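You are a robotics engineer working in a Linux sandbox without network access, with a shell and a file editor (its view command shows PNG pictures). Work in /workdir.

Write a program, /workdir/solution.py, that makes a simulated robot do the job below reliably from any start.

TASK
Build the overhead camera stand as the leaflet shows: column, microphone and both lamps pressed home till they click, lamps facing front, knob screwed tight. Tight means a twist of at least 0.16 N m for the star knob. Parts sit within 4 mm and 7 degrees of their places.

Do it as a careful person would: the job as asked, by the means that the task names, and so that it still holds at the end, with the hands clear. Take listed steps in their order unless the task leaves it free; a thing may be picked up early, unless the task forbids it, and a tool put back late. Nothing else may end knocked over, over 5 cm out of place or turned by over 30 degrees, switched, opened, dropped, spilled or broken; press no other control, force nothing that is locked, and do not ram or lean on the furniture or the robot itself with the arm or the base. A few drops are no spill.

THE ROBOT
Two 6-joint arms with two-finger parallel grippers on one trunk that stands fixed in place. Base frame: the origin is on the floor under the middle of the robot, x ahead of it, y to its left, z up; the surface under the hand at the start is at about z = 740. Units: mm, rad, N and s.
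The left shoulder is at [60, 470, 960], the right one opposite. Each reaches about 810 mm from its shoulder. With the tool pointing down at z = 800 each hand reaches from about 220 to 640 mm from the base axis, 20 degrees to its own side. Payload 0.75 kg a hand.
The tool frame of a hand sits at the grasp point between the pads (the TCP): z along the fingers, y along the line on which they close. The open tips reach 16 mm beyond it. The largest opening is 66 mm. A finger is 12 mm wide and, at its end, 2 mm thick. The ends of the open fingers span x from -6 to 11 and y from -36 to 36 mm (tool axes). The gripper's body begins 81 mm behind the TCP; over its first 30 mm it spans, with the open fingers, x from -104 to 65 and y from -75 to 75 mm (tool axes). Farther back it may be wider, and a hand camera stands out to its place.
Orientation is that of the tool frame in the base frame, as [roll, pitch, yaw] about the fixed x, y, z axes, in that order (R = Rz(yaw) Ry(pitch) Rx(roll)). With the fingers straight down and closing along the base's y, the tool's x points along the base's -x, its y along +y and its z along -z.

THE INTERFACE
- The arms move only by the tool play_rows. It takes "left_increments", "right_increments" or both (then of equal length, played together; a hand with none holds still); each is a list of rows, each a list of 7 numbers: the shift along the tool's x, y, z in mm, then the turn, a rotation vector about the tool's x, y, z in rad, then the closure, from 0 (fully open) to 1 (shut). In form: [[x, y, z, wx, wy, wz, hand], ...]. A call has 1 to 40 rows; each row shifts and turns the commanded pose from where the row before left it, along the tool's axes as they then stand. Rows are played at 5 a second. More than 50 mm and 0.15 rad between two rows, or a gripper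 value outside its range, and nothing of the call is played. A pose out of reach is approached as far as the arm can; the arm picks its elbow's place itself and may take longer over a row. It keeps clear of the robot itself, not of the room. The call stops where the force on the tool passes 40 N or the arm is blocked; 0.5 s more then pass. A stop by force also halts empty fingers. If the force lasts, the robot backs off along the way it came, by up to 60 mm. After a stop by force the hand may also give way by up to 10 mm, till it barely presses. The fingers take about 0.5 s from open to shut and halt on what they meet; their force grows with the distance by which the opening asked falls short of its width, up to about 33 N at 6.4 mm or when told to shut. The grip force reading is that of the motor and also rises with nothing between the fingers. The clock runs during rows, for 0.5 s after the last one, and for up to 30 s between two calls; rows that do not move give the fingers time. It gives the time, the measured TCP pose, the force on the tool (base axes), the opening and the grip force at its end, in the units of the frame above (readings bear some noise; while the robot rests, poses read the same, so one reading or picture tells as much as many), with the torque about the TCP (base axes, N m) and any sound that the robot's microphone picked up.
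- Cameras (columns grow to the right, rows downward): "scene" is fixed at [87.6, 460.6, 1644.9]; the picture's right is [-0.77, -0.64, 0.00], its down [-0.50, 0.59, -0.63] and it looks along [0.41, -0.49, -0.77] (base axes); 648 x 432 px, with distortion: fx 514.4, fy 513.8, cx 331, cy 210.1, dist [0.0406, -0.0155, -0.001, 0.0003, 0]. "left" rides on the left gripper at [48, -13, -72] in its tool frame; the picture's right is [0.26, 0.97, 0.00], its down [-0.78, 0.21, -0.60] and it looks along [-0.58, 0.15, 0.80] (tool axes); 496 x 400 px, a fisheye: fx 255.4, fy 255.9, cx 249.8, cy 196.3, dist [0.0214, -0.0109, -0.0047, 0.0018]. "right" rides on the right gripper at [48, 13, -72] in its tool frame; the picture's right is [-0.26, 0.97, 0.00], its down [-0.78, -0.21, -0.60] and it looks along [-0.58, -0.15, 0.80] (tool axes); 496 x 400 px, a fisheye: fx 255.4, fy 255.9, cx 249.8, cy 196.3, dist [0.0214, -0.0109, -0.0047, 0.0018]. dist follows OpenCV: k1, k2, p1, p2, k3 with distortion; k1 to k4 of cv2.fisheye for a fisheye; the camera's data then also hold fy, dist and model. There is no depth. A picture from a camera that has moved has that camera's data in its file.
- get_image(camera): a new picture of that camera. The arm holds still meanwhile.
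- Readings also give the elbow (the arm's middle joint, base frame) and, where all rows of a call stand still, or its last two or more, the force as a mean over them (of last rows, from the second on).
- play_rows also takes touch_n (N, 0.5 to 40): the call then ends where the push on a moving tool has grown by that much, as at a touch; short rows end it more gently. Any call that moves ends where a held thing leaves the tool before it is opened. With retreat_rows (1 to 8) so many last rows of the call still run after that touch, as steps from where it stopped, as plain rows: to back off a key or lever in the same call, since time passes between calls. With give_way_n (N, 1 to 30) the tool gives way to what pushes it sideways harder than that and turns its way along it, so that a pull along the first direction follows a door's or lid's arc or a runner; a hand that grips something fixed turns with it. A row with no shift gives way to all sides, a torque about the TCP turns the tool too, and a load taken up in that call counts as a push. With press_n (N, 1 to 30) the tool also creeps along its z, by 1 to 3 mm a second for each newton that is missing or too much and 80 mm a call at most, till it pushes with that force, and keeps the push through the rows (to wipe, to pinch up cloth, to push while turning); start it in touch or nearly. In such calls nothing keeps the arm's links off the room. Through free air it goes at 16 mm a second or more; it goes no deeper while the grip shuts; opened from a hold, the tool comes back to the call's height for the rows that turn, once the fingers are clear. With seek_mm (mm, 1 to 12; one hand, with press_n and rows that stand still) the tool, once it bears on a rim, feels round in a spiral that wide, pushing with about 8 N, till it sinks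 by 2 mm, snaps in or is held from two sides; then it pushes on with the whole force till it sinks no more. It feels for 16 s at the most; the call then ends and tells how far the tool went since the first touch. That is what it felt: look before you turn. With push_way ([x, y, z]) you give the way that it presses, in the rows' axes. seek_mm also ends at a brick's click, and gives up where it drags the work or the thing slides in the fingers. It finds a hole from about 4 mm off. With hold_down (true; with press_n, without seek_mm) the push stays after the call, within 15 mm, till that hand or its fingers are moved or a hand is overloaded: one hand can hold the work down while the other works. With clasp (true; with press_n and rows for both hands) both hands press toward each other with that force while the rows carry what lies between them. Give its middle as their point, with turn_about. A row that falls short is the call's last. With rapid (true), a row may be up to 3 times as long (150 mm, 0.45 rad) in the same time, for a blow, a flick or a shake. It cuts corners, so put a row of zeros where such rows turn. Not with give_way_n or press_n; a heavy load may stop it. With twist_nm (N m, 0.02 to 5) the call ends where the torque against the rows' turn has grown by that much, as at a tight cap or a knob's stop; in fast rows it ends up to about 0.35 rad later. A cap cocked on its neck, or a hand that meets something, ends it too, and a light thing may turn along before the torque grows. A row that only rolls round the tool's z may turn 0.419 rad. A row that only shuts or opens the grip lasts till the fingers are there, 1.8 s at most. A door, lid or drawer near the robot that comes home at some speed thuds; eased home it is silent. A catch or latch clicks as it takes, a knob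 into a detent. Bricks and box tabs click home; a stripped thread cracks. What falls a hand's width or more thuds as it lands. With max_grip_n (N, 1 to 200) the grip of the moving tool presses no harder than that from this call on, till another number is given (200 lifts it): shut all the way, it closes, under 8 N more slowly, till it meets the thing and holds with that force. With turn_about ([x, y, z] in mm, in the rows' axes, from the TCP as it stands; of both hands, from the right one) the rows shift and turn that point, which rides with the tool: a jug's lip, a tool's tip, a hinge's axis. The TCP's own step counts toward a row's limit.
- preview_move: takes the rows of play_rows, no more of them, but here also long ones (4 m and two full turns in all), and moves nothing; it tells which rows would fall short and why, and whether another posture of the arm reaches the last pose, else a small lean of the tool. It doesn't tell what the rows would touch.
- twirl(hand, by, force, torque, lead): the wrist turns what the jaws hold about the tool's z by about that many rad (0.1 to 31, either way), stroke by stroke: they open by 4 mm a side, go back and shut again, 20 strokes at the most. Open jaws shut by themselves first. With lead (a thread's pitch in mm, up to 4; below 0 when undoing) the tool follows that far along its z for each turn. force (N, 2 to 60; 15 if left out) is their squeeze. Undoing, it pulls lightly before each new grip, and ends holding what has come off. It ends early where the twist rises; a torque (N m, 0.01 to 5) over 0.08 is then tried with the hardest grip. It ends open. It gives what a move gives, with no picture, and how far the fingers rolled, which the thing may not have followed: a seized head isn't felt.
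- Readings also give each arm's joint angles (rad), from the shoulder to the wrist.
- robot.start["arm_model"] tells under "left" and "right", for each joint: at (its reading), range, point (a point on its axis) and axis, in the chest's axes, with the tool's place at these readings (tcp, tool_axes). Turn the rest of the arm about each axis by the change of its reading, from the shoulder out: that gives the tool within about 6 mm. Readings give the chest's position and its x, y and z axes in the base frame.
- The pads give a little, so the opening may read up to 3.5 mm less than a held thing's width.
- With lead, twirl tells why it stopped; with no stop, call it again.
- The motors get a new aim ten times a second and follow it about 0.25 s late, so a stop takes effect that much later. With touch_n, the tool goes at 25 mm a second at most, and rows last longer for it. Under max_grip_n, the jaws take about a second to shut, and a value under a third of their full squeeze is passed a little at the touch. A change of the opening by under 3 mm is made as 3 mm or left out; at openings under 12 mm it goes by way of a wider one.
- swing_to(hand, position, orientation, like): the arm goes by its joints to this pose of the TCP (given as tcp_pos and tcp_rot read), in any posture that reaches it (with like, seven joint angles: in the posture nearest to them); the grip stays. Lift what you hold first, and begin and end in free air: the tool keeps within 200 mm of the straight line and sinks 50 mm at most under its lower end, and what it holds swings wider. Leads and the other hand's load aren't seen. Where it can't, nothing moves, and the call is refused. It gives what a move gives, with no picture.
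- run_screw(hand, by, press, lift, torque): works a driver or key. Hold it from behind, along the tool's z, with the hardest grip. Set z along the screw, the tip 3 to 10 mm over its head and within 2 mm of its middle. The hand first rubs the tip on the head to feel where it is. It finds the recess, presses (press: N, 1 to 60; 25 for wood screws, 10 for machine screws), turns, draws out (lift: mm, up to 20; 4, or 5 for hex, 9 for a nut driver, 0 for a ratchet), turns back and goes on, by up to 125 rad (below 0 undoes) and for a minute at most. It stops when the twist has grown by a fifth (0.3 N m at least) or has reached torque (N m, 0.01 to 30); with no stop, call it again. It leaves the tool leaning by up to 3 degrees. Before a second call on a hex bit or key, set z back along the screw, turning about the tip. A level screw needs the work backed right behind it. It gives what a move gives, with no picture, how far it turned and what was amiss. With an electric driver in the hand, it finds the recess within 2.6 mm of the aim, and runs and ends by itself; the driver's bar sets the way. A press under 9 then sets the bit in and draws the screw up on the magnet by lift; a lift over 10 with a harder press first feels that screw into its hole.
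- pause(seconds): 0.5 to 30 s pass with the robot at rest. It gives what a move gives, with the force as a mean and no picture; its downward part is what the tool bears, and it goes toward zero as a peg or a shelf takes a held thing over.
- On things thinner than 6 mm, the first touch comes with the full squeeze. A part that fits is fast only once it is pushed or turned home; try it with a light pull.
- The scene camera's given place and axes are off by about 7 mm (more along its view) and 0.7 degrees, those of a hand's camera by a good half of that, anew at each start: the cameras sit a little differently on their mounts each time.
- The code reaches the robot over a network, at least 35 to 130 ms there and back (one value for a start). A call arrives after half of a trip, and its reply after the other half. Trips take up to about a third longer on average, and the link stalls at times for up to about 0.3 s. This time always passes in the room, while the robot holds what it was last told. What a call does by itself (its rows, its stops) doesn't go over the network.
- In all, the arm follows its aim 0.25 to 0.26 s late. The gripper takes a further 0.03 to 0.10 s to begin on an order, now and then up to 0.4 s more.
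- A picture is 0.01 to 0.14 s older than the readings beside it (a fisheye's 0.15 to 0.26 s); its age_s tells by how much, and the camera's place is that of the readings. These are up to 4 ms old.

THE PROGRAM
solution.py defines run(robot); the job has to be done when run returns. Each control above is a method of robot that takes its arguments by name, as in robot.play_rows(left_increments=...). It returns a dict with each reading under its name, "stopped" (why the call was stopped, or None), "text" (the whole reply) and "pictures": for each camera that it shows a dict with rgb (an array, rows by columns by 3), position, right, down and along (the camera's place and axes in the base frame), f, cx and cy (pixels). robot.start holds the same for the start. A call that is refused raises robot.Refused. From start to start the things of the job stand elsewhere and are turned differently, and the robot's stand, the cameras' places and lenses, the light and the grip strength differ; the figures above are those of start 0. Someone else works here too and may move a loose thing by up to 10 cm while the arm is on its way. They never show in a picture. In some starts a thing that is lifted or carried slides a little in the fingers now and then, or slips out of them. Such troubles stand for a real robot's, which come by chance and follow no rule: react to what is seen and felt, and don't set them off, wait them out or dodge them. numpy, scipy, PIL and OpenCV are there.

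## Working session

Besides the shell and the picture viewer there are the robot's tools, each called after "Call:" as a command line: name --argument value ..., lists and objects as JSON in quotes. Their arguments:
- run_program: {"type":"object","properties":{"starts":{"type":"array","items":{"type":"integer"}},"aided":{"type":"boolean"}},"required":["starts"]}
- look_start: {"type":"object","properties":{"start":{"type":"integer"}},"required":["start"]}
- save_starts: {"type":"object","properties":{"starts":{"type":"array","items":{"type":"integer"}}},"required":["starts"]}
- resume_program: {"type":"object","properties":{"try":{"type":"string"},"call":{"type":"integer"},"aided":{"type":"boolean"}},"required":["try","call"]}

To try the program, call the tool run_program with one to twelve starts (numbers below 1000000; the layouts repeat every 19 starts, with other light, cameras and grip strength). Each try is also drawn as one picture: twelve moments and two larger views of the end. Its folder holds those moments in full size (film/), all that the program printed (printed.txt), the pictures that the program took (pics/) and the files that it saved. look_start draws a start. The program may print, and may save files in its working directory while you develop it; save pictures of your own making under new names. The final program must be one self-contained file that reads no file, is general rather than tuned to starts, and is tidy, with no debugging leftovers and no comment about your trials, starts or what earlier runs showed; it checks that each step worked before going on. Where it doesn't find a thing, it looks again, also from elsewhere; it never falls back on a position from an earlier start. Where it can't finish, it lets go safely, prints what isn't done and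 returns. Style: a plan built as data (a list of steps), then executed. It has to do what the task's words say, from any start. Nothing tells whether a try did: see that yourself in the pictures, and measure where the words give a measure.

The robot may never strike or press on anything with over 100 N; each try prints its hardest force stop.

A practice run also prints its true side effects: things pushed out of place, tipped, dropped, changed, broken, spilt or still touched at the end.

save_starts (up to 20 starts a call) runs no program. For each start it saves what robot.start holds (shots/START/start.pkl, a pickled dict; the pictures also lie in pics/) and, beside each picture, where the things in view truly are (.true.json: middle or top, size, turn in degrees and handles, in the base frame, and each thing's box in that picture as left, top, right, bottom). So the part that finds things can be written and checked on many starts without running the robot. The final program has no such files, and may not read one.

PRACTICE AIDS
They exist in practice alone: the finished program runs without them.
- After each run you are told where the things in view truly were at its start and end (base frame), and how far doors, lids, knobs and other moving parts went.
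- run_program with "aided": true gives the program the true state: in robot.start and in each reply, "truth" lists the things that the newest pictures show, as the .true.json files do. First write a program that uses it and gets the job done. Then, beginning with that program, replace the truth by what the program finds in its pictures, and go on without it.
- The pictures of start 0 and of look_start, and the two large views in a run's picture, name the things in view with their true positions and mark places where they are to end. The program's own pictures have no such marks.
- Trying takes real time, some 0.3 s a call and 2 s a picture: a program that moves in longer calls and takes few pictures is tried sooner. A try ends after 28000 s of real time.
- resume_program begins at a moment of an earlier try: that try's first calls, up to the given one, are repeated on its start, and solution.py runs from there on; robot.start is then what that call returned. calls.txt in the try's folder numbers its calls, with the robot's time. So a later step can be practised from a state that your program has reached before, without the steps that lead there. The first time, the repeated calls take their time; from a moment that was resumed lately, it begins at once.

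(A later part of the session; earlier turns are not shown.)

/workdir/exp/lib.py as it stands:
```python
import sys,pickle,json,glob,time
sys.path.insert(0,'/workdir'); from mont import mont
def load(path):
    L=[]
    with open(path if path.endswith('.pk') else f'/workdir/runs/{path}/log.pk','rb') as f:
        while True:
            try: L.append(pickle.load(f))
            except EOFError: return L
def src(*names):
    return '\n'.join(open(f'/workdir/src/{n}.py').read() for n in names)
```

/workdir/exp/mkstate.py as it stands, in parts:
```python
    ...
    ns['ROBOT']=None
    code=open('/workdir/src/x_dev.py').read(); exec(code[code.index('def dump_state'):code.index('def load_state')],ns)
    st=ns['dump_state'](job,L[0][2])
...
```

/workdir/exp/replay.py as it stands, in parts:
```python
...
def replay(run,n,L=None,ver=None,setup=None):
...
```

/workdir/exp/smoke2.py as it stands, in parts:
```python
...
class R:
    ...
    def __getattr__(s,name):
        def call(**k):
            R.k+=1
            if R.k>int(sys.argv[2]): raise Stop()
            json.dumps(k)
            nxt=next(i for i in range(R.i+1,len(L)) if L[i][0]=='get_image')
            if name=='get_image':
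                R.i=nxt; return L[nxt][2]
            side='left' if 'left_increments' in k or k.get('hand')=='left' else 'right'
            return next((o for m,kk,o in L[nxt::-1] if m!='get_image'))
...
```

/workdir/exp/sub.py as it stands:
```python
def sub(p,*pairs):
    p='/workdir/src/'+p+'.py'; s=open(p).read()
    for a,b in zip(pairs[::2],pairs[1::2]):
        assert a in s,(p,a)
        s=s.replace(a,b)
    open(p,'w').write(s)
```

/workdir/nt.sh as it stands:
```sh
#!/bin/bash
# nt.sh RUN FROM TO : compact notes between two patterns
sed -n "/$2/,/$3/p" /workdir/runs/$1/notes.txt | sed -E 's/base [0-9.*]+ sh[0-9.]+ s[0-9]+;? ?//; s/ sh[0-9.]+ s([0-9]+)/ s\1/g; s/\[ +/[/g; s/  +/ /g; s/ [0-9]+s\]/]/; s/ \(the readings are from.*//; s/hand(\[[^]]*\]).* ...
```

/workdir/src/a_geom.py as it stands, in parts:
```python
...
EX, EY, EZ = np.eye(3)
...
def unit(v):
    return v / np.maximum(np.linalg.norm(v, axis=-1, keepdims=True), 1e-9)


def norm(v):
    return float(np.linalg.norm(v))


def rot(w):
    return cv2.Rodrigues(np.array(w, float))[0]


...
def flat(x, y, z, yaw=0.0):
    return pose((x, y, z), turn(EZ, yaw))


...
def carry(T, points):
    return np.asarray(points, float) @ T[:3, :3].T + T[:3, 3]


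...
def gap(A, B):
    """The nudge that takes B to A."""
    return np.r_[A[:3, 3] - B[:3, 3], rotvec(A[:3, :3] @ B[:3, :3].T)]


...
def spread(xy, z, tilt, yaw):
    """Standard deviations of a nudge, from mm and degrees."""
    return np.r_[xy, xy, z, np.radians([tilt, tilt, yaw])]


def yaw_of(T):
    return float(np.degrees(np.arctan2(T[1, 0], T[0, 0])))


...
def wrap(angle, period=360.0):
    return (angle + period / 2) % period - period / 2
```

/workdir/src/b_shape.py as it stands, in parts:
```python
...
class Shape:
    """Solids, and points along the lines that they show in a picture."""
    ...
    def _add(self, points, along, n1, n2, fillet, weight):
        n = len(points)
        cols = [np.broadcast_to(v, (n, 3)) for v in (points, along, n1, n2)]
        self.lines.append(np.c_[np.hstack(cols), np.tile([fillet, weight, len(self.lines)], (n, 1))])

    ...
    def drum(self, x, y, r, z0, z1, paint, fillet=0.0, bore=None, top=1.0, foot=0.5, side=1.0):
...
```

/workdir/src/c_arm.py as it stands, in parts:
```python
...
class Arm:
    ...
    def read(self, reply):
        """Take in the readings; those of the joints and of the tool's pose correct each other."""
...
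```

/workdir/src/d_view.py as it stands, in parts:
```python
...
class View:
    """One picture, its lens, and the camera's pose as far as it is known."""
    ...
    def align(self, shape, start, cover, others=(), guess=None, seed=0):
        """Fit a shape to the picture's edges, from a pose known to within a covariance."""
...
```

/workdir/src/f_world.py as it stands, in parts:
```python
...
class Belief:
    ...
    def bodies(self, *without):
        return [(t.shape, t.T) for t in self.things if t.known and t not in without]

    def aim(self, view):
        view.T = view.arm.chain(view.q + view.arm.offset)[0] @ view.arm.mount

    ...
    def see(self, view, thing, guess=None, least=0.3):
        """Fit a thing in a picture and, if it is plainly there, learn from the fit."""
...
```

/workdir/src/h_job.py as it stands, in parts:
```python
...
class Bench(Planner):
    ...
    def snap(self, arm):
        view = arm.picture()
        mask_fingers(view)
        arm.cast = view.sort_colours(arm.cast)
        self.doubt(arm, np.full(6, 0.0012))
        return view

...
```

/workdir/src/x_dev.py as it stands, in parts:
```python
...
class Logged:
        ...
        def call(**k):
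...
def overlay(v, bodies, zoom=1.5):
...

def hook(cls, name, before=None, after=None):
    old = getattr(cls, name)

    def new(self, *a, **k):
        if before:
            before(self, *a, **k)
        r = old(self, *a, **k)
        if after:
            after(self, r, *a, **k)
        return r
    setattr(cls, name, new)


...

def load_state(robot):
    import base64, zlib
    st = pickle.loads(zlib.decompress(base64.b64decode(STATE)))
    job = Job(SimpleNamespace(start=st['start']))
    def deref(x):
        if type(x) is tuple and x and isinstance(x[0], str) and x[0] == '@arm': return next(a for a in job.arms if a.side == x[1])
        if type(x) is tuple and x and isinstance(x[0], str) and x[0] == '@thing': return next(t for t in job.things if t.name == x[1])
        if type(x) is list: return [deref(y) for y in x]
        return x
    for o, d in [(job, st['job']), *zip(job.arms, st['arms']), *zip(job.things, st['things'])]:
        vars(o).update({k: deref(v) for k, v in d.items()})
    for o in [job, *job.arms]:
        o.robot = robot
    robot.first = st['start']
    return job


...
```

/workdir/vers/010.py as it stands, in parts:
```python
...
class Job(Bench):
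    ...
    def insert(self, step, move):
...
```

```bash
cd /workdir && grep '==' runs/014_start9/notes.txt | cut -c1-60 | sed 's/ == do_/ /; s/ cpu.*//' | tr '\n' ';'; echo; ./nt.sh 014_start9 '== do_fit knob' '== do_fit counter' 150 | cut -c1-150 | head -70
```

```text
[0 0s] find base;[27 61s] == new base;[54 115s] fit battery;[136 279s] fit column;[161 332s] press column;[173 359s] fit short spacer;[198 407s] fit lamp bar;[223 453s] fit left lamp;[244 489s] press left lamp;[254 506s] fit right lamp;[275 544s] press right lamp;[285 568s] fit long spacer;[310 615s] fit boom;[334 660s] fit knob;[411 822s] == recover;[418 833s] fit knob;[450 905s] tighten knob;[528 1104s] fit counterweight;[552 1151s] fit microphone;[575 1199s] press microphone;[586 1224s] fit camera;[609 1269s] == park;[610 1271s] == park;
[334] == do_fit knob cpu 54
[336] look r knob 0.48*0.94 s0
[339] look r knob 0.43*0.94 s0
[341] took knob right cost 0.2 w33.5 c[0 0 20] open49.5 lean 1/0 read w34.0 [407.7 -270.3 757.7] t0.7 y-90.1
[342] do_fit short [0.3 0.5 1.6] F [-0.4 -0.4 -2.8]
[343] look r knob 0.51*0.93 s1 h[1.8 0.1 9. ]
[345] look r stand 0.78; knob 0.57*0.92 s1 miss[2.1 -0.5 27. ] t4.3 y0.1 ERR[-0.5 -1.2 0.5] tt1/0 h[1.8 0.1 7.4]; column NONE
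[347] look r stand 0.77; knob 0.58*0.93 s0 miss[-0.5 -0.6 15.3] t0.2 y0.2 ERR[-0.4 -0.5 0.7] tt5/0 h[1.7 0.1 7.5]; column NONE
[348] run short [-0.6 -0.1 -4.7] F [1. 1.5 14.1] miss [-0.5 0.6 9.3]
[349] stir short [0.4 0.5 -0. ] F [-1.6 -2. 7.2] miss [0.1 0.4 9.3]
[350] stir short [-0.4 -1.2 0.8] F [1.4 2.2 8.8] miss [-1.3 0.3 8.4]
[352] look r stand 0.79; knob 0.52*0.90 s1 miss[0.2 -0.5 9.9] t7.9 y-0.1 ERR[2.6 -1.3 2.3] tt0/0 h[5.7 0.6 6. ]; column NONE
[353] rise short [0.5 0.3 1.4] F [0. 0.1 -2.5] miss [0.6 -0.7 15.5]
[355] look r stand 0.78; knob 0.51*0.88 s0 miss[-0.2 -0.1 16.8] t0.8 y0.3 ERR[1.8 -1.5 2.3] tt8/0 h[5.7 0.8 5.9]; column NONE
[356] run short [0.3 -0.1 -7.1] F [-0.6 -0.4 15.6] miss [-0.2 -0.3 11.7]
[357] stir short [0.2 0.3 0.3] F [1.4 1.8 15.7] miss [0.1 -0.4 11.3]
[358] stir short [0. 0.1 -0. ] F [2. 1.8 14.8] miss [0.2 -0.3 11.4]
[360] look r stand 0.77; knob 0.52*0.87 s1 miss[0.9 -0.5 11.4] t0.9 y-0.3 ERR[2.8 -1.7 2. ] tt6/0 h[5.6 0.8 6. ]; column NONE
[361] rise short [-0.3 -0.2 0.6] F [-1. -1.9 -2.5] miss [0.5 -0.2 17.9]
[363] look r stand 0.78; knob 0.54*0.87 s0 miss[1.4 -0.7 19.5] t0.6 y0.0 ERR[2.8 -1. 2. ] tt7/0 h[5.6 0.8 5.9]; column NONE
[364] run short [0.1 -1.3 -6.6] F [2.5 3.6 14.2] miss [1. -0.4 11.2]
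[365] stir short [0. 0.3 -0.1] F [0.6 1.5 11.7] miss [1.2 -0.3 11.3]
[366] stir short [0.1 0. 0.1] F [-2.3 -3.3 7. ] miss [1.2 -0.3 11.1]
[368] look r stand 0.78; knob 0.57*0.88 s1 miss[0.7 -0.6 11.2] t3.9 y-0.4 ERR[2.9 -2.5 2.7] tt5/0 h[5.7 1.7 5.9]; column NONE
[369] rise short [-0. 0.1 -0.3] F [-0.4 -0.7 -1.7] miss [0.8 -0.4 18.6]
[371] look r stand 0.75; knob 0.52*0.85 s1 miss[-0.5 0.7 17.2] t4.0 y0.3 ERR[3. -1.5 3.6] tt8/0 h[6.4 2. 4.9]; column NONE
[373] look r stand 0.76; knob 0.44*0.85 s1 miss[-1.4 0.4 16.4] t1.5 y0.1 ERR[3.7 -1.8 3.9] tt9/0 h[6.5 2.1 4.9]; column NONE
[374] run short [-0.7 -0.3 -10.3] F [4.2 5.9 4.1] miss [-3.3 0.8 14.8]
[375] stir short [-0.2 0.2 0.3] F [-0.9 -1.7 9.2] miss [-3.2 1.1 14.5]
[376] stir short [-0.7 0. 0.2] F [3. 2.6 15.2] miss [-3.5 1.7 14.3]
[378] look r stand 0.77; knob 0.53*0.89 s1 miss[-5.1 0.8 13.2] t3.9 y0.3 ERR[2.4 -1.8 1.7] tt9/0 h[5.5 2. 6.4]; column NONE
[379] rise short [-0.2 0.1 -0.1] F [-5.3 -6.4 -2. ] miss [-5.2 1.1 20.3]
[381] look r stand 0.77; knob 0.54*0.87 s0 miss[-0.5 3.3 17.4] t0.1 y0.1 ERR[3.1 -2.5 1.9] tt9/0 h[5.7 2.1 6.1]; column NONE
[382] run short [-0.2 -0.7 -8.5] F [4.5 6.4 4.9] miss [-1.1 2.6 13.1]
[383] stir short [1.2 -0.3 1.1] F [-3.9 -4.9 7.2] miss [-0.8 1.2 12. ]
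[384] stir short [0.5 0.7 0. ] F [-1.7 -2.5 10.8] miss [0.1 0.9 12.1]
[386] look r stand 0.77; knob 0.57*0.88 s0 miss[-0.2 0.6 13.2] t0.5 y0.2 ERR[2.2 -2.4 1.7] tt9/0 h[5.7 2. 6.1]; column NONE
[387] rise short [-0.2 -0.3 0.3] F [-5. -6.9 -2.3] miss [-0.7 0.6 19.9]
[389] look r stand 0.75; knob 0.52*0.87 s0 miss[0.4 -2.3 16. ] t0.5 y-0.1 ERR[2.4 -2.2 2.5] tt10/0 h[5.7 2. 6.1]; column NONE
[390] run short [-1.7 0.3 -7.8] F [4.9 5.7 4.3] miss [-0.7 -0.7 12.3]
[391] stir short [-0.2 0.6 0.2] F [-1. -2.1 10. ] miss [-0.2 -0.4 12.1]
[392] stir short [-0.7 -0.5 -0.1] F [-0.7 -1.2 9.7] miss [-1. 0. 12.2]
[394] look r stand 0.76; knob 0.54*0.86 s1 miss[-0.7 0. 16.5] t0.5 y-0.4 ERR[3.6 -2.2 5.1] tt9/0 h[6.7 2.2 3. ]; column NONE
[396] look r stand 0.78; knob 0.49*0.87 s1 miss[1.1 2.3 16.1] t1.0 y-0.3 ERR[3.1 -1.9 5.6] tt9/0 h[6.6 2.4 3.1]; column NONE
[397] run short [1.1 -1.8 -10.7] F [4.9 7.7 5.9] miss [1.3 1.2 15.1]
[398] stir short [0.9 -0.2 0.7] F [0.9 1.8 15.3] miss [1.5 0.2 14.5]
[399] stir short [0.1 0.1 0.1] F [1.2 1.9 14.6] miss [1.6 0.1 14.4]
[401] look r stand 0.79; knob 0.51*0.86 s1 miss[1.2 -0.5 14.7] t1.9 y-0.3 ERR[2.2 -1.9 5.2] tt7/0 h[6.3 2.4 3.2]; column NONE
[402] rise short [0.1 0.3 1.1] F [-4.8 -6.7 -1.7] miss [1.5 -0.5 20.6]
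[404] look r stand 0.74; knob 0.55*0.88 s1 miss[-3.8 -3.2 16.4] t3.3 y0.3 ERR[2.2 -3.2 3.9] tt7/0 h[6.1 3.2 4.2]; column NONE
[406] look r stand 0.79; knob 0.46*0.88 s0 miss[-2.4 -3.6 16.5] t0.1 y-0.1 ERR[1.6 -2.6 4. ] tt10/0 h[6.2 3.3 4.3]; column NONE
[407] run short [-0.4 0.5 -11.6] F [5.2 6. 7. ] miss [-3.1 -2.3 16.1]
[408] stir short [-1. 1.7 1.7] F [-1.9 -3.9 10.1] miss [-1.7 -0.7 14.4]
[409] stir short [-1. 0.1 0.1] F [-5.3 -7.3 5.5] miss [-2. 0.2 14.4]
[411] look r stand 0.76; knob 0.53*0.91 s1 miss[-6.2 1.9 11.2] t6.9 y-0.2 ERR[-0.8 -1.8 0.7] tt10/0 h[4. 1.3 7.3]; column NONE
[411] TROUBLE the way is out of reach 
[411] == recover cpu 65
[413] < play_rows heard: thud
[418] == do_fit knob cpu 65
[421] look r stand 0.73; knob NONE miss[-5.7 1.5 12.5] t6.6 y0.4 ERR[-77.6 -74.8 174.2] tt83/0
[421] SEARCH knob
[423] look r stand 0.75
[426] look l stand 0.77
[426] choose knob 0.71 [400. -142.3 754.9] t87.2 y-15.9
[430] look r stand 0.73; knob 0.77*0.96 s2
[433] look r stand 0.67; knob 0.74*0.95 s1
[435] took knob right cost 9.4 w33.5 c[0 0 20] open49.5 lean 15/84 read w34.0 [399.4 -141.3 756.7] t84.2 y-14.2
[436] do_fit short [0.5 -0.8 1.2] F [-0.2 -0.3 -3. ] miss [83.1 78.8 -118.4]
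[437] look r stand 0.76; knob 0.78*0.94 s0 h[1.4 0.1 10.2]
[440] look r stand 0.74; knob 0.74*0.95 s0 miss[1.1 -0.6 20.1] t0.5 y0.2 ERR[-0. -1. -0.4] tt1/0 h[1.5 0.1 10. ]; column NONE
```

```bash
cd /workdir && cat > exp/crop.py <<'EOF'
"""crop.py RUN x0 y0 w h zoom call... : montage of raw crops (top) and overlays (bottom) -> /tmp/m.png (rotated like the overlays)"""
import sys; sys.path.insert(0,'/workdir/exp')
from lib import *
import cv2,numpy as np
run=sys.argv[1]; x0,y0,w,h,z=map(float,sys.argv[2:7]); L=load(run); top=[];bot=[]
for c in map(int,sys.argv[7:]):
    im=cv2.rotate(list(L[c][2]['pictures'].values())[0]['rgb'][...,::-1].copy(),cv2.ROTATE_180)
    im=(255*(im/255.)**.7).astype(np.uint8)
    top.append(cv2.resize(im[int(y0):int(y0+h),int(x0):int(x0+w)],(int(w*z),int(h*z)),interpolation=cv2.INTER_CUBIC))
    o=cv2.imread(f'/workdir/runs/{run}/v{c:04d}.jpg')
    bot.append(cv2.resize(o[int(y0*1.5):int((y0+h)*1.5),int(x0*1.5):int((x0+w)*1.5)],(int(w*z),int(h*z)),interpolation=cv2.INTER_CUBIC))
cv2.imwrite('/tmp/m.png',np.vstack([np.hstack(top),np.hstack(bot)]))
EOF
python3 exp/crop.py 014_start9 160 150 170 170 2.0 339 345 352 360
```

```text
(no output)
```

View /tmp/m.png

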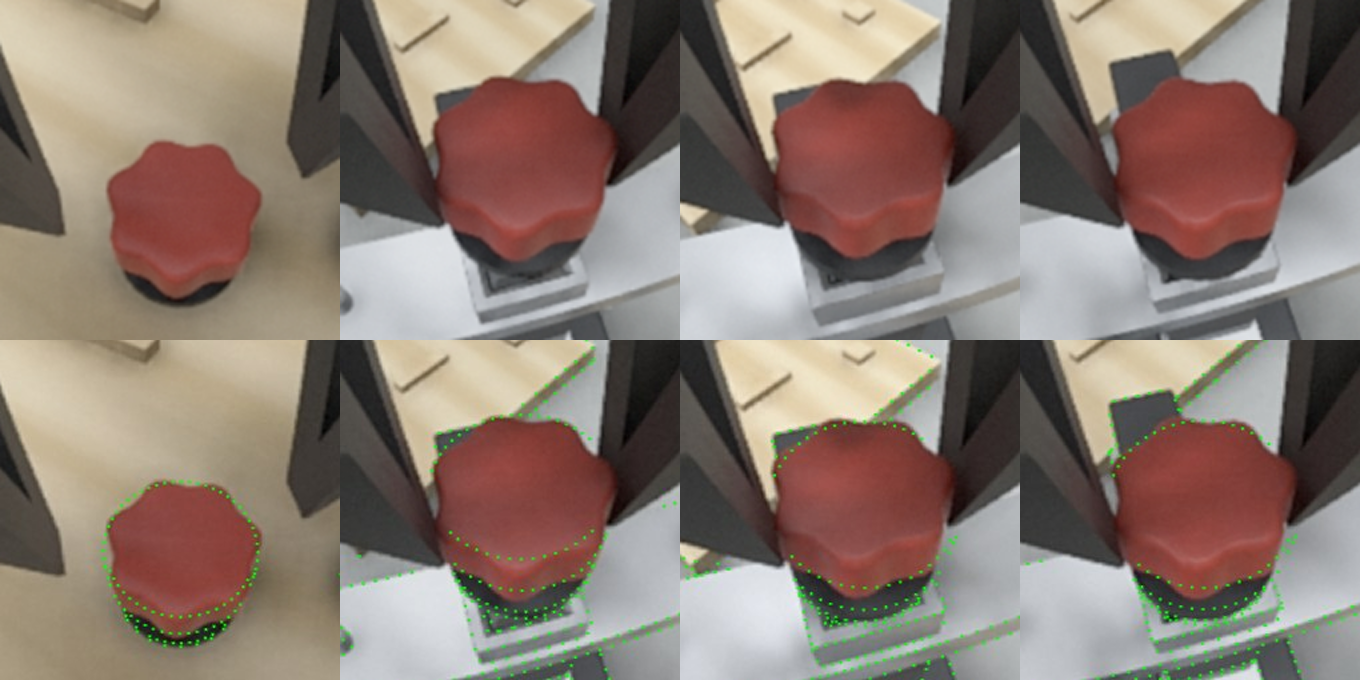

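```bash
cd /workdir && grep -h -A12 '"star knob"' shots/0/pics/*scene*.true.json | tr -d ' \n' | cut -c1-300; echo; cat exp/replay.py; cat > exp/st.py <<'EOF'
"""current sources + a run's saved state: job,L=state(run,call); v=view(job,L,call)"""
import sys; sys.path.insert(0,'/workdir/exp')
from lib import *
exec(src('a_geom','b_shape','c_arm','d_view','e_parts','f_world','g_plan','h_job','i_job'))
np.set_printoptions(precision=1,suppress=True,linewidth=200)
_c=open('/workdir/src/x_dev.py').read(); exec(_c[_c.index('def six'):_c.index('def hook')]); exec(_c[_c.index('def load_state'):_c.index('TRUE =')])
import base64,zlib
_L={}
def state(run,call):
    global STATE
    f=max(f for f in glob.glob(f'/workdir/runs/{run}/state*.pk') if int(f[-7:-3])<=call)
    STATE=base64.b64encode(zlib.compress(open(f,'rb').read()))
    if run not in _L:
        _L.clear(); _L[run]=load(run)
    return load_state(SimpleNamespace(Refused=Exception)),_L[run]
def view(job,L,call):
    side=L[call][1]['camera']; arm=next(a for a in job.arms if a.side==side)
    arm.read(next(o for n,k,o in L[call::-1] if n!='get_image'))
    arm.robot=SimpleNamespace(get_image=lambda **k:L[call][2],Refused=Exception)
    return job.snap(arm)
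EOF
grep -h 'look.*knob' runs/014_start{17,2,0}/notes.txt | cut -c1-140 | head -40
```

```text
{"time_s":0.0,"things":[{"name":"camerastandbase","centre":[531.0,-23.0,766.0],"size":[160.0,140.0,52.0],"yaw":-69.0,"tilt":0,"foot_top_z":[740.0,792.0],"box":[274,204,340,281]},{"name":"batterypack","centre":[289.0,-289.0,777.0],"size":[44.0,22.0,75.0],"yaw":160.0,"tilt":0,"foot_top_z":[740.0,815.0

"""replay(run, n): run the program version of that run against its log up to call n; gives (module namespace, job)."""
import sys, os, gc; sys.path.insert(0,'/workdir/exp')
from lib import *
class Stop(BaseException): pass
class Fake:
    class Refused(Exception): pass
    def __init__(s,L,n): s.L,s.n,s.i,s.start=L,n,0,L[0][2]
    def __getattr__(s,name):
        if name.startswith('__'): raise AttributeError(name)
        def call(**k):
            if s.i>=s.n: raise Stop()
            s.i+=1
            assert s.L[s.i][0]==name,(s.i,name,s.L[s.i][0])
            return s.L[s.i][2]
        return call
def replay(run,n,L=None,ver=None,setup=None):
    L=L or load(run)
    code=open(f'/workdir/vers/{ver or run[:3]}.py').read().split('# ---------------------------------------------------------------- development only')[0]
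    ns={'__name__':'sol'}; exec(compile(code,'sol','exec'),ns)
    jobs=[]; old=ns['Job'].__init__
    def init(self,*a): old(self,*a); jobs.append(self)
    ns['Job'].__init__=init
    r=Fake(L,n)
    if setup: setup(ns,r)
    try: ns['run'](r)
    except Stop: pass
    return ns,jobs[0],L
[272 516s] look r stand 0.66; knob 0.47*0.94 s1
[275 519s] look r knob 0.45*0.93 s1
[279 525s] look r knob 0.70*0.94 s1 h[ 1.2 -0.2  5.8]
[281 534s] look r stand 0.73; knob 0.66*0.94 s0 miss[-1.3 -4.3 22. ] t0.5 y0.1 ERR[-0.4 -0.1 -0.5] tt2/0 h[ 1.2 -0.1  5.8]; column NONE
[283 535s] look r stand 0.78; knob 0.70*0.94 s0 miss[-0.3 -1.4 18.4] t1.5 y0.0 ERR[-0.2 -0.5  0.9] tt3/0 h[1.5 0.3 5. ]; column NONE
[287 544s] look r stand 0.79; knob 0.67*0.93 s1 miss[-0.1 -0.2  8.9] t0.6 y-0.4 ERR[ 0.5 -0.2  1.4] tt0/0 h[1.6 0.2 4.8]; column NONE
[295 564s] look l stand 0.68; knob 0.53*0.93 s2 miss[-0.6 -0.2  7.3] t0.7 y0.0 ERR[-0.3 -0.2 -0.2] tt0/0
[320 624s] look l stand 0.67; knob 0.54*0.96 s1 miss[-0.1  0.1  2.1] t0.1 y-0.0 ERR[ 0.2  0.1 -1.4] tt0/0; boom 0.66*0.99 s2
[322 632s] look l stand 0.68; knob 0.48*0.97 s1 miss[-0.2 -0.1  1.5] t0.1 y-0.0 ERR[ 0.2 -0.1 -2. ] tt0/0
[343 680s] look l stand 0.62; knob 0.53*0.91 s1 miss[0.2 0.1 0.7] t0.1 y0.0 ERR[0.5 0.1 0.2] tt0/0; boom 0.58*0.98 s2
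[346 689s] look l stand 0.67; knob 0.46*0.95 s1 miss[0.1 0.1 0.3] t0.1 y-0.0 ERR[ 0.4  0.1 -0.2] tt0/0
[352 709s] look l stand 0.69; knob 0.59*0.91 s1 miss[-0.4  0.1  0.3] t0.1 y0.0 ERR[-0.2  0.1 -0.2] tt0/0; boom 0.69*0.97 s2
[296 603s] look r knob 0.47*0.91 s1
[299 606s] look r knob 0.46*0.90 s1
[303 612s] look r knob 0.62*0.92 s1 h[4.2 0.  9.5]
[305 620s] look r stand 0.85; knob 0.59*0.93 s0 miss[ 0.3 -2.6 24.4] t0.2 y0.2 ERR[ 0.  -1.  -2.1] tt2/0 h[4.2 0.  9.6]; column NONE
[307 622s] look r stand 0.86; knob 0.67*0.88 s1 miss[ 1.6 -4.  18.7] t6.3 y-0.1 ERR[ 1.  -1.9  1.2] tt2/0 h[4.8 0.4 6.5]; column NONE
[309 624s] look r stand 0.82; knob 0.59*0.92 s1 miss[ 0.1  1.2 12.7] t2.5 y0.3 ERR[ 0.4 -0.7 -1.8] tt5/0 h[4.4 0.1 9. ]; column NONE
[311 625s] look r stand 0.86; knob 0.64*0.92 s0 miss[ 0.6 -0.6 16. ] t0.1 y-0.1 ERR[ 0.6 -0.9 -1.5] tt3/0 h[4.4 0.1 9.2]; column NONE
[314 629s] look r stand 0.85; knob 0.55*0.92 s1 miss[ 0.6 -0.5  6.9] t0.1 y0.0 ERR[-0.3 -0.9 -1.6] tt0/0 h[ 4.6 -0.   9.2]; column NONE
[321 637s] look r stand 0.79; knob 0.52*0.91 s1 miss[ 0.4 -0.1  7.5] t0.5 y0.0 ERR[ 0.8 -1.3 -0. ] tt0/0
[347 696s] look r stand 0.73; knob 0.52*0.95 s1 miss[-0.3 -0.4  0.6] t0.2 y0.0 ERR[-0.2 -0.6 -3.9] tt0/0; boom 0.74*1.00 s2
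[349 704s] look r stand 0.78; knob 0.44*0.95 s1 miss[-0.2 -0.2  0.2] t0.1 y0.0 ERR[ 0.1 -0.4 -4.3] tt0/0
[374 763s] look r stand 0.75; knob 0.49*0.92 s2 miss[ 0.2  0.4 -1. ] t0.1 y0.0 ERR[ 0.5  0.3 -1.5] tt0/0; boom 0.77*0.98 s3
[377 771s] look r stand 0.77; knob 0.49*0.93 s1 miss[ 0.2  0.3 -1.7] t0.1 y0.0 ERR[ 0.4  0.1 -2.2] tt0/0
[383 791s] look r stand 0.79; knob 0.57*0.90 s1 miss[ 0.4 -0.5  1.1] t0.2 y-0.0 ERR[ 0.7 -0.7  0.6] tt0/0; boom 0.82*0.99 s1
[365 701s] look r knob 0.48*0.92 s1
[368 705s] look r knob 0.48*0.92 s1
[372 710s] look r knob 0.59*0.94 s1 h[ 4.9 -0.   8.5]
[374 719s] look r stand 0.67; knob 0.49*0.94 s0 miss[-1.7 -2.7 24.8] t0.2 y0.3 ERR[ 1.4 -0.5  0.2] tt2/0 h[5.  0.  8.3]; column NONE
[376 721s] look r stand 0.67; knob 0.51*0.94 s0 miss[-0.6 -1.2 17.9] t0.2 y-0.0 ERR[ 1.6 -0.7  0.4] tt2/0 h[5.1 0.1 8.1]; column NONE
[380 730s] look r stand 0.70; knob 0.49*0.93 s1 miss[ 1.4 -0.4  8.8] t0.8 y-0.4 ERR[ 1.9 -1.2  0.3] tt0/0 h[5.3 0.1 8. ]; column NONE
```

```bash
cd /workdir/exp && python3 - <<'EOF'
from sub import sub
sub('b_shape','''    def ball(self, z, r, paint):''','''    def star(self, lobes, tip, flute, point, z0, z1, paint, fillet):
        """A drum with lobes, from the radii of their tips and of the flutes between; point sharpens the tips."""
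        for middle in np.arange(lobes) * 2 * np.pi / lobes:
            phase = np.linspace(-np.pi, np.pi, 9)
            r = flute + (tip - flute) * np.cos(phase / 2) ** 2 - point * np.sin(phase) ** 2
            a = middle + phase / lobes
            edge = np.c_[r * np.cos(a), r * np.sin(a), 0 * a]
            along = unit(np.gradient(edge, axis=0))[1:]
            self._add(edge[1:] + z1 * EZ, along, EZ, np.cross(along, EZ), fillet, 1.0)
            self._add(edge[1:] + z0 * EZ, along, -EZ, np.cross(along, EZ), fillet, 1.0)
        for x, y, r in [(0, 0, flute), *[(*(tip - 4) * rot(EZ * 2 * np.pi * i / lobes)[:2, 0], 4) for i in range(lobes)]]:
            self.drum(x, y, r, z0, z1, paint, top=0, foot=0, side=0)

    def ball(self, z, r, paint):''')
EOF
cat > knobfit.py <<'EOF'
from st import *
from scipy.optimize import minimize
def shape(p):
    s=Shape(); s.star(7,p[0],p[1],p[2],p[3],p[4],'red',abs(p[5])); s.drum(0,0,p[6],0,p[7],'dark'); s.drum(0,0,8,p[7],p[3],'dark',top=0,foot=0); return s
p0=np.array([18.2,15.6,0.2,14.5,26.5,1.5,16.1,3.7])
D=[]
for run,calls in (('014_start9',(336,339,421,423,430,433)),('014_start2',(296,299,321,347,383)),('014_start0',(365,368)),('014_start17',(272,275,295,352))):
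    for c in calls:
        job,L=state(run,c); v=view(job,L,c); k=job.parts['knob']
        t=[t for t in L[c][2]['truth'] if 'knob' in t['name']]
        if not t or c in (421,423,430,433): continue
        t=t[0]
        for th in (job.boards['right'],job.base,job.parts['boom']):
            if norm(th.middle-v.T[:3,3])<330: job.see(v,th)
        ref=job.base if k.seated else job.boards['right']
        tr=[u for u in L[c][2]['truth'] if ('stand base' if k.seated else 'boom parts') in u['name']][0]
        T=flat(*(np.array(t['centre'])-tr['centre']+(ref.middle if k.seated else carry(ref.T,(0,0,13)))-13.5*EZ),t['yaw'])
        D.append((v,T,job.bodies(k)))
        f=max((v.align(shape(p0),T,np.diag(spread(1.5,1.5,0.3,20)**2),job.bodies(k),seed=s) for s in range(3)),key=lambda f:f.edges)
        print(run,c,t['size'],f'{f.edges:.2f}',gap(f.T,T)[:3],f'dyaw {wrap(yaw_of(f.T)-t["yaw"],360/7):.1f}')
        v.arm.robot=None
pickle.dump([(dict(vars(v),arm=None),T) for v,T,_ in D],open('/workdir/tmp/knob.pk','wb'))
EOF
OMP_NUM_THREADS=1 python3 knobfit.py
```

```text
014_start9 336 [36.0, 36.0, 27.0] 0.83 [ 0.1 -0.3  0.5] dyaw -12.9
014_start9 339 [36.0, 36.0, 27.0] 0.83 [-0.4 -0.3  1. ] dyaw -12.9
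014_start2 296 [36.0, 36.0, 27.0] 0.85 [-0.7 -0.1  0.7] dyaw -12.9
014_start2 299 [36.0, 36.0, 27.0] 0.81 [-0.9 -0.2  0.8] dyaw -12.8
014_start2 321 [36.0, 36.0, 27.0] 0.80 [-0.5 -0.6 -0.2] dyaw -12.5
014_start2 347 [36.0, 36.0, 27.0] 0.79 [ 0.2  0.2 -0.9] dyaw -12.7
014_start2 383 [36.0, 36.0, 27.0] 0.80 [ 0.4 -0.3 -1.1] dyaw -12.8
014_start0 365 [36.0, 36.0, 27.0] 0.77 [-0.7 -0.1  0.7] dyaw -13.6
014_start0 368 [36.0, 36.0, 27.0] 0.73 [-0.6 -0.3  0.7] dyaw -13.5
014_start17 272 [36.0, 36.0, 27.0] 0.72 [-0.3 -0.8  0.6] dyaw -13.8
014_start17 275 [36.0, 36.0, 27.0] 0.75 [-1.  -0.9  1.1] dyaw -13.1
014_start17 295 [36.0, 36.0, 27.0] 0.75 [ 0.1 -1.1  0.5] dyaw -12.7
014_start17 352 [36.0, 36.0, 27.0] 0.76 [-0.  -1.2  0. ] dyaw -13.0
```

```bash
cd /workdir/exp && python3 - <<'EOF'
from sub import sub
sub('b_shape','for middle in np.arange(lobes) * 2 * np.pi / lobes:','self.drum(0, 0, flute, z0, z1, paint, top=0, foot=0, side=0)\n        for middle in np.pi / 2 + np.arange(lobes) * 2 * np.pi / lobes:',
'''        for x, y, r in [(0, 0, flute), *[(*(tip - 4) * rot(EZ * 2 * np.pi * i / lobes)[:2, 0], 4) for i in range(lobes)]]:
            self.drum(x, y, r, z0, z1, paint, top=0, foot=0, side=0)
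''','''            self.drum(*edge[4, :2] * (1 - 4 / tip), 4, z0, z1, paint, top=0, foot=0, side=0)
''')
EOF
cat > knobfit2.py <<'EOF'
from st import *
def shape(p):
    s=Shape(); s.star(7,p[0],p[1],p[2],p[3],p[4],'red',abs(p[5])); s.drum(0,0,p[6],0,p[7],'dark'); s.drum(0,0,8,p[7],p[3],'dark',top=0,foot=0); return s
D=[]
for d,T in pickle.load(open('/workdir/tmp/knob.pk','rb')):
    v=View.__new__(View); vars(v).update(d); D.append((v,T))
def score(p,show=False):
    s=shape(p); F=[v.align(s,T,np.diag(spread(0.8,0.5,0.3,1)**2)) for v,T in D]
    if show: print(np.mean([gap(f.T,T)[:3] for f,(v,T) in zip(F,D)],0),np.round([f.edges for f in F],2).tolist()); cv2.imwrite('/tmp/m.png',np.hstack([overlay(v,[(s,f.T)],3)[420:1000,540:920] for f,(v,T) in list(zip(F,D))[1::3]]))
    return np.mean([f.edges for f in F])
p=np.array([18.2,15.6,0.2,14.5,27,1.5,16.1,3.7]); best=score(p)
for step in (0.6,0.3,0.3):
    for i in range(8):
        for sg in (1,-1):
            for _ in range(4):
                q=p.copy(); q[i]+=sg*step; s=score(q)
                if s<=best+0.0005: break
                p,best=q,s
    print(p,best)
score(p,True)
EOF
OMP_NUM_THREADS=1 python3 knobfit2.py
```

```text
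[17.6 15.6  0.2 13.3 27.6  2.1 16.1  1.3] 0.8709237238440493
[17.9 15.6  0.2 13.3 27.6  2.1 16.1  0.7] 0.8883448394533318
[17.9 15.6  0.2 13.  27.3  2.1 16.1  0.7] 0.892013418778901
[-0.1 -0.4  0. ] [0.92, 0.92, 0.91, 0.91, 0.87, 0.9, 0.88, 0.87, 0.87, 0.94, 0.89, 0.86, 0.87]
```

View /tmp/m.png

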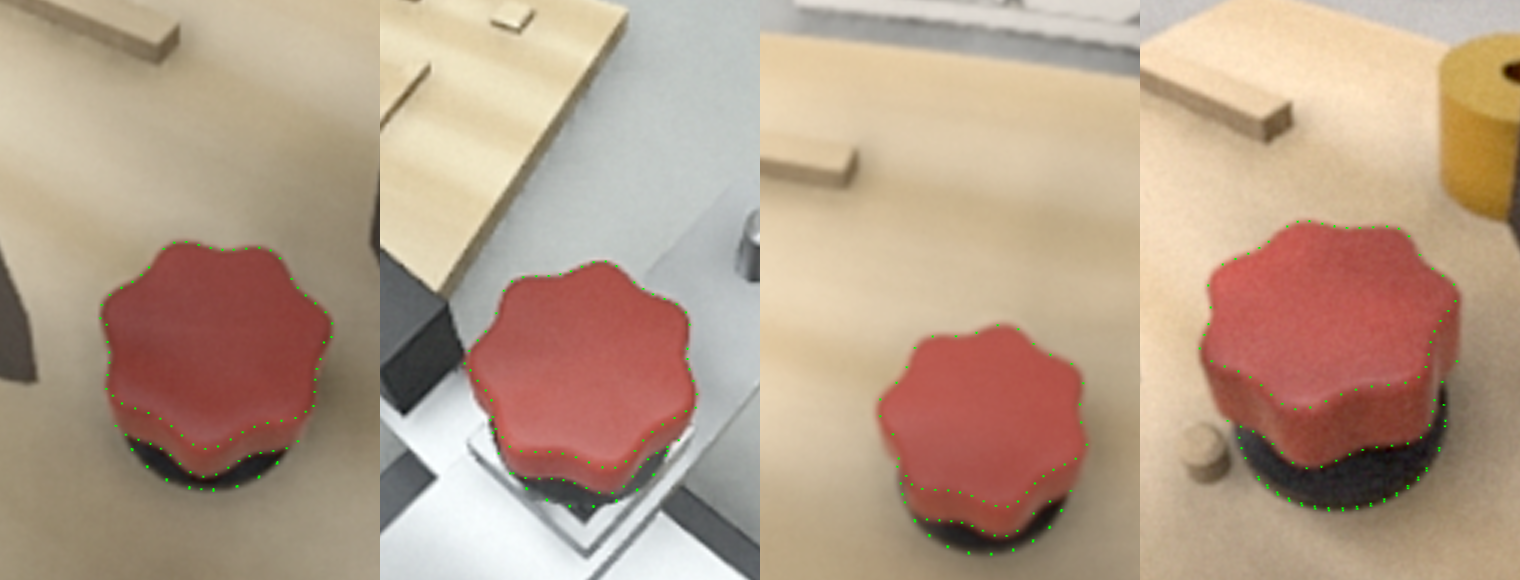

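```bash
cd /workdir && python3 - <<'EOF'
import sys; sys.path.insert(0,'exp')
from sub import sub
sub('e_parts','''    s.drum(0, 0, 17.2, 14, 27, 'red', fillet=2.5)
    s.drum(0, 0, 16.1, 0, 3.7, 'dark')
    s.drum(0, 0, 8, 3.7, 14, 'dark', top=0, foot=0)''','''    s.star(7, 18, 15.6, 0.2, 13.1, 27.1, 'red', fillet=2)
    s.drum(0, 0, 16.1, 0, 3.7, 'dark', top=0, foot=1.5, side=0)
    s.drum(0, 0, 8, 3.7, 13.1, 'dark', top=0, foot=0)''',"'knob': [('r', 33.5,","'knob': [('r', 34.6,")
EOF
./nt.sh 014_start9 '== do_fit battery' '== do_fit column' 150 | head -60; grep '==' runs/014_start0/notes.txt | cut -c1-60 | sed 's/ == do_/ /; s/ cpu.*//' | tr '\n' ';'
```

```text
[54] == do_fit battery cpu 19
[56] look r stand 0.87; battery 0.75*0.80 s1
[59] look r battery 0.74*0.79 s0
[61] took battery right cost 0.3 w22 c[0 0 56] open38 lean 0/1 read w21.5 [497.7 -340.9 744.3] t0.4 y-90.0
[62] do_fit short [0.1 -0.1 3.7] F [-0.1 -0.1 -4. ]
[63] look r battery 0.74*0.87 s1 h[2.6 -0.3 10.7]
[65] look r stand 0.71; battery 0.87*0.92 s1 miss[0.4 -0.8 29.7] t2.6 y-4.1 ERR[1.2 -0.7 1.5] tt1/0 h[4.7 0.7 7.8]; base 0.71*0.99 s2
[67] look r stand 0.79; battery 0.85*0.93 s1 miss[-0.2 -2.3 18.8] t0.5 y-0.6 ERR[0.8 -1.4 1. ] tt2/0 h[4.8 0.5 8.3]; base 0.79*0.96 s1
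[68] run short [-0.3 -1.4 -9.1] F [-1.8 -3. 15.6] miss [-2. -0.2 16.1]
[69] stir short [0.1 0.2 0.7] F [1.8 2. 12.3] miss [-1.7 -0.4 15.4]
[70] stir short [0. -0.6 4.3] F [0.6 1.6 1. ] miss [-2.2 -0.8 11.1]
[72] look r stand 0.81; battery 0.84*0.93 s1 miss[-1.6 -0.8 11.7] t0.2 y-2.3 ERR[1.1 -2.1 0.9] tt2/0 h[4.8 0.5 8.4]; base 0.81*0.94 s0
[73] rise short [0.4 0.1 1.7] F [-0.1 0. -3.5] miss [-1.1 -1.1 17. ]
[75] look r stand 0.81; battery 0.85*0.93 s1 miss[0.5 -0.8 18.2] t0.6 y-0.5 ERR[0.8 -2. 1.4] tt3/0 h[4.7 0.4 8.4]; base 0.81*0.96 s0
[76] run short [0.2 -0.9 -9.2] F [-1.9 -4. 14.1] miss [-1.2 -0.7 16.1]
[77] stir short [0. 0.3 0.4] F [1.7 1. 12. ] miss [-1. -0.7 15.8]
[78] stir short [-0. -0.1 0.5] F [1.5 1.7 8.1] miss [-1.3 -0.9 15.2]
[80] look r stand 0.81; battery 0.86*0.93 s1 miss[-0.9 -0.9 15.5] t0.1 y-1.8 ERR[0.7 -1.6 0.6] tt2/0 h[4.7 0.5 8.4]; base 0.81*0.92 s1
[81] rise short [0.2 0.1 1.5] F [0.3 0.4 -4. ] miss [-0.7 -1.1 21. ]
[83] look r stand 0.80; battery 0.88*0.92 s1 miss[2.9 -0.8 19.1] t0.3 y-0.5 ERR[1.3 -1.6 1.3] tt2/0 h[4.7 0.4 8.5]; base 0.80*0.95 s1
[84] run short [-0.1 -2.5 -8.9] F [-1.2 -1.2 13.6] miss [-0.9 -1.3 15.8]
[85] stir short [0. -0.1 0.1] F [1. 0.9 8.3] miss [-1. -1.5 15.7]
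[86] stir short [-0.5 0.1 0.6] F [1.6 1.5 7.5] miss [-1.3 -1.2 15.1]
[88] look r stand 0.80; battery 0.87*0.93 s0 miss[-1.4 -1.1 15.5] t1.2 y-1.4 ERR[1. -1.5 0.6] tt2/0 h[4.7 0.4 8.5]; base 0.80*0.93 s1
[89] rise short [0.7 0.8 1.4] F [0.1 0.4 -3.9] miss [-0.1 -1.5 21.1]
[91] look r stand 0.78; battery 0.88*0.93 s0 miss[-2.5 0. 21.2] t0.2 y-0.1 ERR[0.6 -1.3 1.4] tt2/0 h[4.6 0.3 8.5]; base 0.78*0.96 s0
[92] run short [0.1 -0.1 -9.8] F [-2.9 -5.7 18.7] miss [-2.8 -0.1 16.8]
[93] stir short [0.8 0.9 0.9] F [1. 1.5 12.8] miss [-1.3 -0.7 15.9]
[94] stir short [-0.2 0.3 0.2] F [1.5 1.7 12.1] miss [-1.1 -0.5 15.7]
[96] look r stand 0.80; battery 0.88*0.94 s1 miss[-0.7 -0.7 15.7] t0.4 y-1.3 ERR[0.7 -1.5 0.7] tt2/0 h[4.6 0.4 8.5]; base 0.80*0.93 s0
[97] rise short [0.2 0.5 1.1] F [0.3 0.6 -3.6] miss [0. -0.8 21.5]
[99] look r stand 0.83; battery 0.85*0.93 s0 miss[0.6 2.2 19.1] t0.0 y0.3 ERR[0.3 -1.6 1.1] tt2/0 h[4.6 0.4 8.5]; base 0.83*0.92 s0
[100] run short [1.9 -2.3 -8.7] F [-2.8 -1.2 13.1] miss [-1.9 -0.8 15.7]
[101] stir short [-0.1 0.7 0.6] F [1.9 1.8 10.9] miss [-1.2 -0.8 15.1]
[102] stir short [-0.1 0.3 3.2] F [2. 3.5 2.5] miss [-0.9 -0.7 11.9]
[104] look r stand 0.81; battery 0.86*0.94 s1 miss[-1.3 -0.9 11.9] t1.1 y-1.7 ERR[1.1 -2. 1. ] tt3/0 h[4.5 0.5 8.6]; base 0.81*0.93 s0
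[105] rise short [-0.1 -0.5 0.6] F [0.3 0.7 -3.6] miss [-1.7 -1.1 18.3]
[107] look r stand 0.80; battery 0.89*0.93 s1 miss[-0.9 -2. 19.6] t0.4 y-0.3 ERR[0.5 -1.6 0.7] tt2/0 h[4.5 0.3 8.6]; base 0.80*0.95 s0
[108] run short [-1.7 -1.2 -9.1] F [0.5 -2.8 14.8] miss [-2.6 -0.9 16. ]
[109] stir short [0.5 0.9 0.4] F [1.5 1.5 12.2] miss [-1.2 -1.1 15.7]
[110] stir short [-0.3 0.2 0.3] F [0.1 -1.1 5.8] miss [-1.1 -1. 15.4]
[112] look r stand 0.79; battery 0.85*0.94 s1 miss[-1.2 -1.1 15.5] t0.6 y-1.3 ERR[0.8 -2. 0.5] tt1/0 h[4.5 0.5 8.6]; base 0.79*0.93 s0
[113] rise short [0.3 0.4 1. ] F [0. -0.2 -3.7] miss [-0.5 -1.2 21.5]
[115] look r stand 0.82; battery 0.85*0.93 s0 miss[3.1 2. 19.9] t0.1 y0.2 ERR[0.7 -1.5 1. ] tt2/0 h[4.5 0.5 8.6]; base 0.82*0.92 s0
[116] run short [-0.3 -2.6 -10.6] F [-1.8 0.3 14. ] miss [-0.7 2.2 17.5]
[117] stir short [0.3 0.1 0.1] F [-0.6 -0.7 7.1] miss [-0.5 2. 17.4]
[118] stir short [0.3 0.1 0.1] F [1.1 2.1 11.5] miss [-0.3 1.8 17.3]
[120] look r stand 0.81; battery 0.88*0.86 s1 miss[4.2 1.8 23. ] t3.8 y-0.0 ERR[1.2 -1.2 6. ] tt4/0 h[4.5 0.4 3.3]; base 0.81*0.95 s0
[122] look r stand 0.72; battery 0.75*0.86 s1 miss[-1.4 -0.7 20.9] t0.9 y-0.4 ERR[2. -1.7 6. ] tt2/0 h[4.5 0.4 3.3]; base 0.72*0.98 s0
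[124] look r stand 0.70; battery 0.78*0.85 s1 miss[-1.2 -1.1 21.2] t0.7 y-0.2 ERR[0.9 -1.5 6.3] tt1/0 h[4.3 0.3 3.2]; base 0.70*0.98 s0
[126] look r stand 0.70; battery 0.81*0.85 s0 miss[-1.3 -1.1 21.4] t0.4 y-0.2 ERR[1. -1.5 6.4] tt1/0 h[4.3 0.3 3. ]; base 0.70*0.98 s1
[127] run short [-2.6 -1.9 -14.7] F [-3. -10.8 24.9] miss [-7.5 -1.5 21.6]
[128] stir short [0.2 0.5 4.3] F [0.1 -2.5 3. ] miss [-6.9 -1.7 17.3]
[129] stir short [-0.1 0.1 6. ] F [1.7 -0.6 -1.3] miss [-6.7 -1.7 11.3]
[131] look r stand 0.69; battery 0.86*0.92 s1 miss[-0.4 -1.3 7.3] t5.1 y-0.7 ERR[1.9 -1.6 1.3] tt6/0 h[4.6 0.1 7.2]; base 0.69*0.96 s1
[136] look r stand 0.74; base 0.71*0.94 s1
[136] choose battery 0.77 at[-0. -0.6 1.1] t0.5 y1.7
[136] == do_fit column cpu 28
[0 0s] find base;[22 43s] == new base;[126 215s] fit battery;[149 260s] fit column;[173 305s] press column;[182 319s] fit short spacer;[206 365s] fit lamp bar;[230 411s] fit left lamp;[251 447s] press left lamp;[261 466s] fit right lamp;[301 571s] press right lamp;[312 593s] fit long spacer;[339 646s] fit boom;[363 694s] fit knob;[385 737s] tighten knob;[385 737s] == recover;[385 737s] tighten knob;[385 737s] == recover;[385 737s] tighten knob;[385 737s] == recover;[385 737s] tighten knob;[385 737s] == recover;[385 737s] tighten knob;[385 737s] == recover;[385 737s] == park;[386 739s] == park;
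```

```bash
cd /workdir/exp && cat > seats.py <<'EOF'
from lib import *
import numpy as np
from collections import defaultdict
R=defaultdict(list)
for run in sys.argv[1:]:
    D={}
    for n,k,o in load(run)[-40:]:
        for t in o.get('truth') or []:
            if 'lamp'==t['name'][-4:]:
                b=D.get('camera stand base')
                if b: D['lamp'+'LR'[t['centre'][1]<b['centre'][1]]]=t
            else: D[t['name']]=t
    b=D['camera stand base']; a=np.radians(b['yaw']); M=np.array([[np.cos(a),np.sin(a),0],[-np.sin(a),np.cos(a),0],[0,0,1]])
    for n,t in D.items():
        r=M@(np.array(t['centre'])-b['centre'])+[0,0,26]
        if np.hypot(*r[:2])<130 and 'board' not in n and t is not b: R[n].append([*r,t['tilt'],(t['yaw']-b['yaw']+45)%90-45,*t['size']])
np.set_printoptions(precision=1,suppress=True,linewidth=200)
for n,v in R.items(): v=np.array(v); print(n,len(v),v.mean(0),'sd',v.std(0)[:5])
EOF
python3 seats.py 014_start17 014_start9 014_start2 014_start0 010_start17 010_start11 010_start15
```

```text
battery pack 7 [ 48.2 -44.9  55.    0.    0.7  44.   22.   75. ] sd [0.4 0.7 0.  0.  1. ]
short spacer 7 [-0.  19.8 79.4  0.1 -0.4 30.  30.  22. ] sd [ 0.7  0.7 40.2  0.3  1.5]
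lamp bar 6 [ -0.4  20.1  87.    0.    0.  194.   36.   26. ] sd [0.1 0.3 0.  0.  0. ]
long spacer 6 [ -0.1  20.4 120.    0.   -0.3  30.   30.   40. ] sd [0.4 0.8 0.  0.  0.9]
camera boom 6 [ -0.1  -9.  154.7   0.8  -0.3  70.  218.   30. ] sd [0.5 0.5 0.5 0.9 0.5]
counterweight 4 [  0.9  79.9 164.2   0.2   5.   36.   36.   24. ] sd [ 0.5  0.5  0.4  0.4 25.5]
small camera 4 [ -0.9 -91.4 152.5   0.2   0.   60.   42.   39. ] sd [0.7 0.2 0.9 0.4 0.7]
square column 7 [ -0.   19.7  98.    0.    0.   20.   20.  160. ] sd [0.5 0.4 0.  0.  0. ]
lampL 6 [-78.1  20.2 104.    0.    0.8  36.   28.   36. ] sd [0.2 0.6 0.  0.  1.1]
lampR 6 [ 78.   20.2 104.    0.   -0.5  36.   28.   36. ] sd [0.4 0.3 0.  0.  1. ]
star knob 6 [ -0.8  19.  183.7   0.2 -10.7  36.   36.   27. ] sd [ 1.9  1.7  4.5  0.4 10. ]
microphone 4 [ -0.3 -35.1 174.2   0.2  -4.5  21.   21.   46. ] sd [ 0.5  0.1  0.4  0.4 26.5]
```

```bash
cd /workdir/exp && cat > dump.py <<'EOF'
"""dump.py RUN: replay and save every look (picture, camera pose, believed poses) to tmp/looks_RUN.pk"""
from replay import *
run=sys.argv[1]; out=[]
def setup(ns,r):
    old=ns['Bench'].look
    def look(job,arm,*w):
        v=old(job,arm,*w); job.aim(v)
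        out.append(dict(call=r.i,side=arm.side,pic=r.L[r.i][2]['pictures'][arm.side],T=v.T,free=v.free,cast=arm.cast,load=arm.load and arm.load.name,
            poses={t.name:(t.kind,t.T) for t in job.things if t.known},fits={t.name:f.edges for t,f in v.fits.items()},truth=r.L[r.i][2].get('truth')))
        return v
    ns['Bench'].look=look
replay(run,10**6,setup=setup)
pickle.dump(out,open(f'/workdir/tmp/looks_{run}.pk','wb')); print(run,len(out))
EOF
export OMP_NUM_THREADS=1; ( (python3 dump.py 014_start17; python3 dump.py 014_start9) > /tmp/a.txt 2>&1 & (python3 dump.py 014_start2; python3 dump.py 014_start0) > /tmp/b.txt 2>&1; wait); tail -3 /tmp/a.txt /tmp/b.txt
```

```text
tail: option used in invalid context -- 3
```

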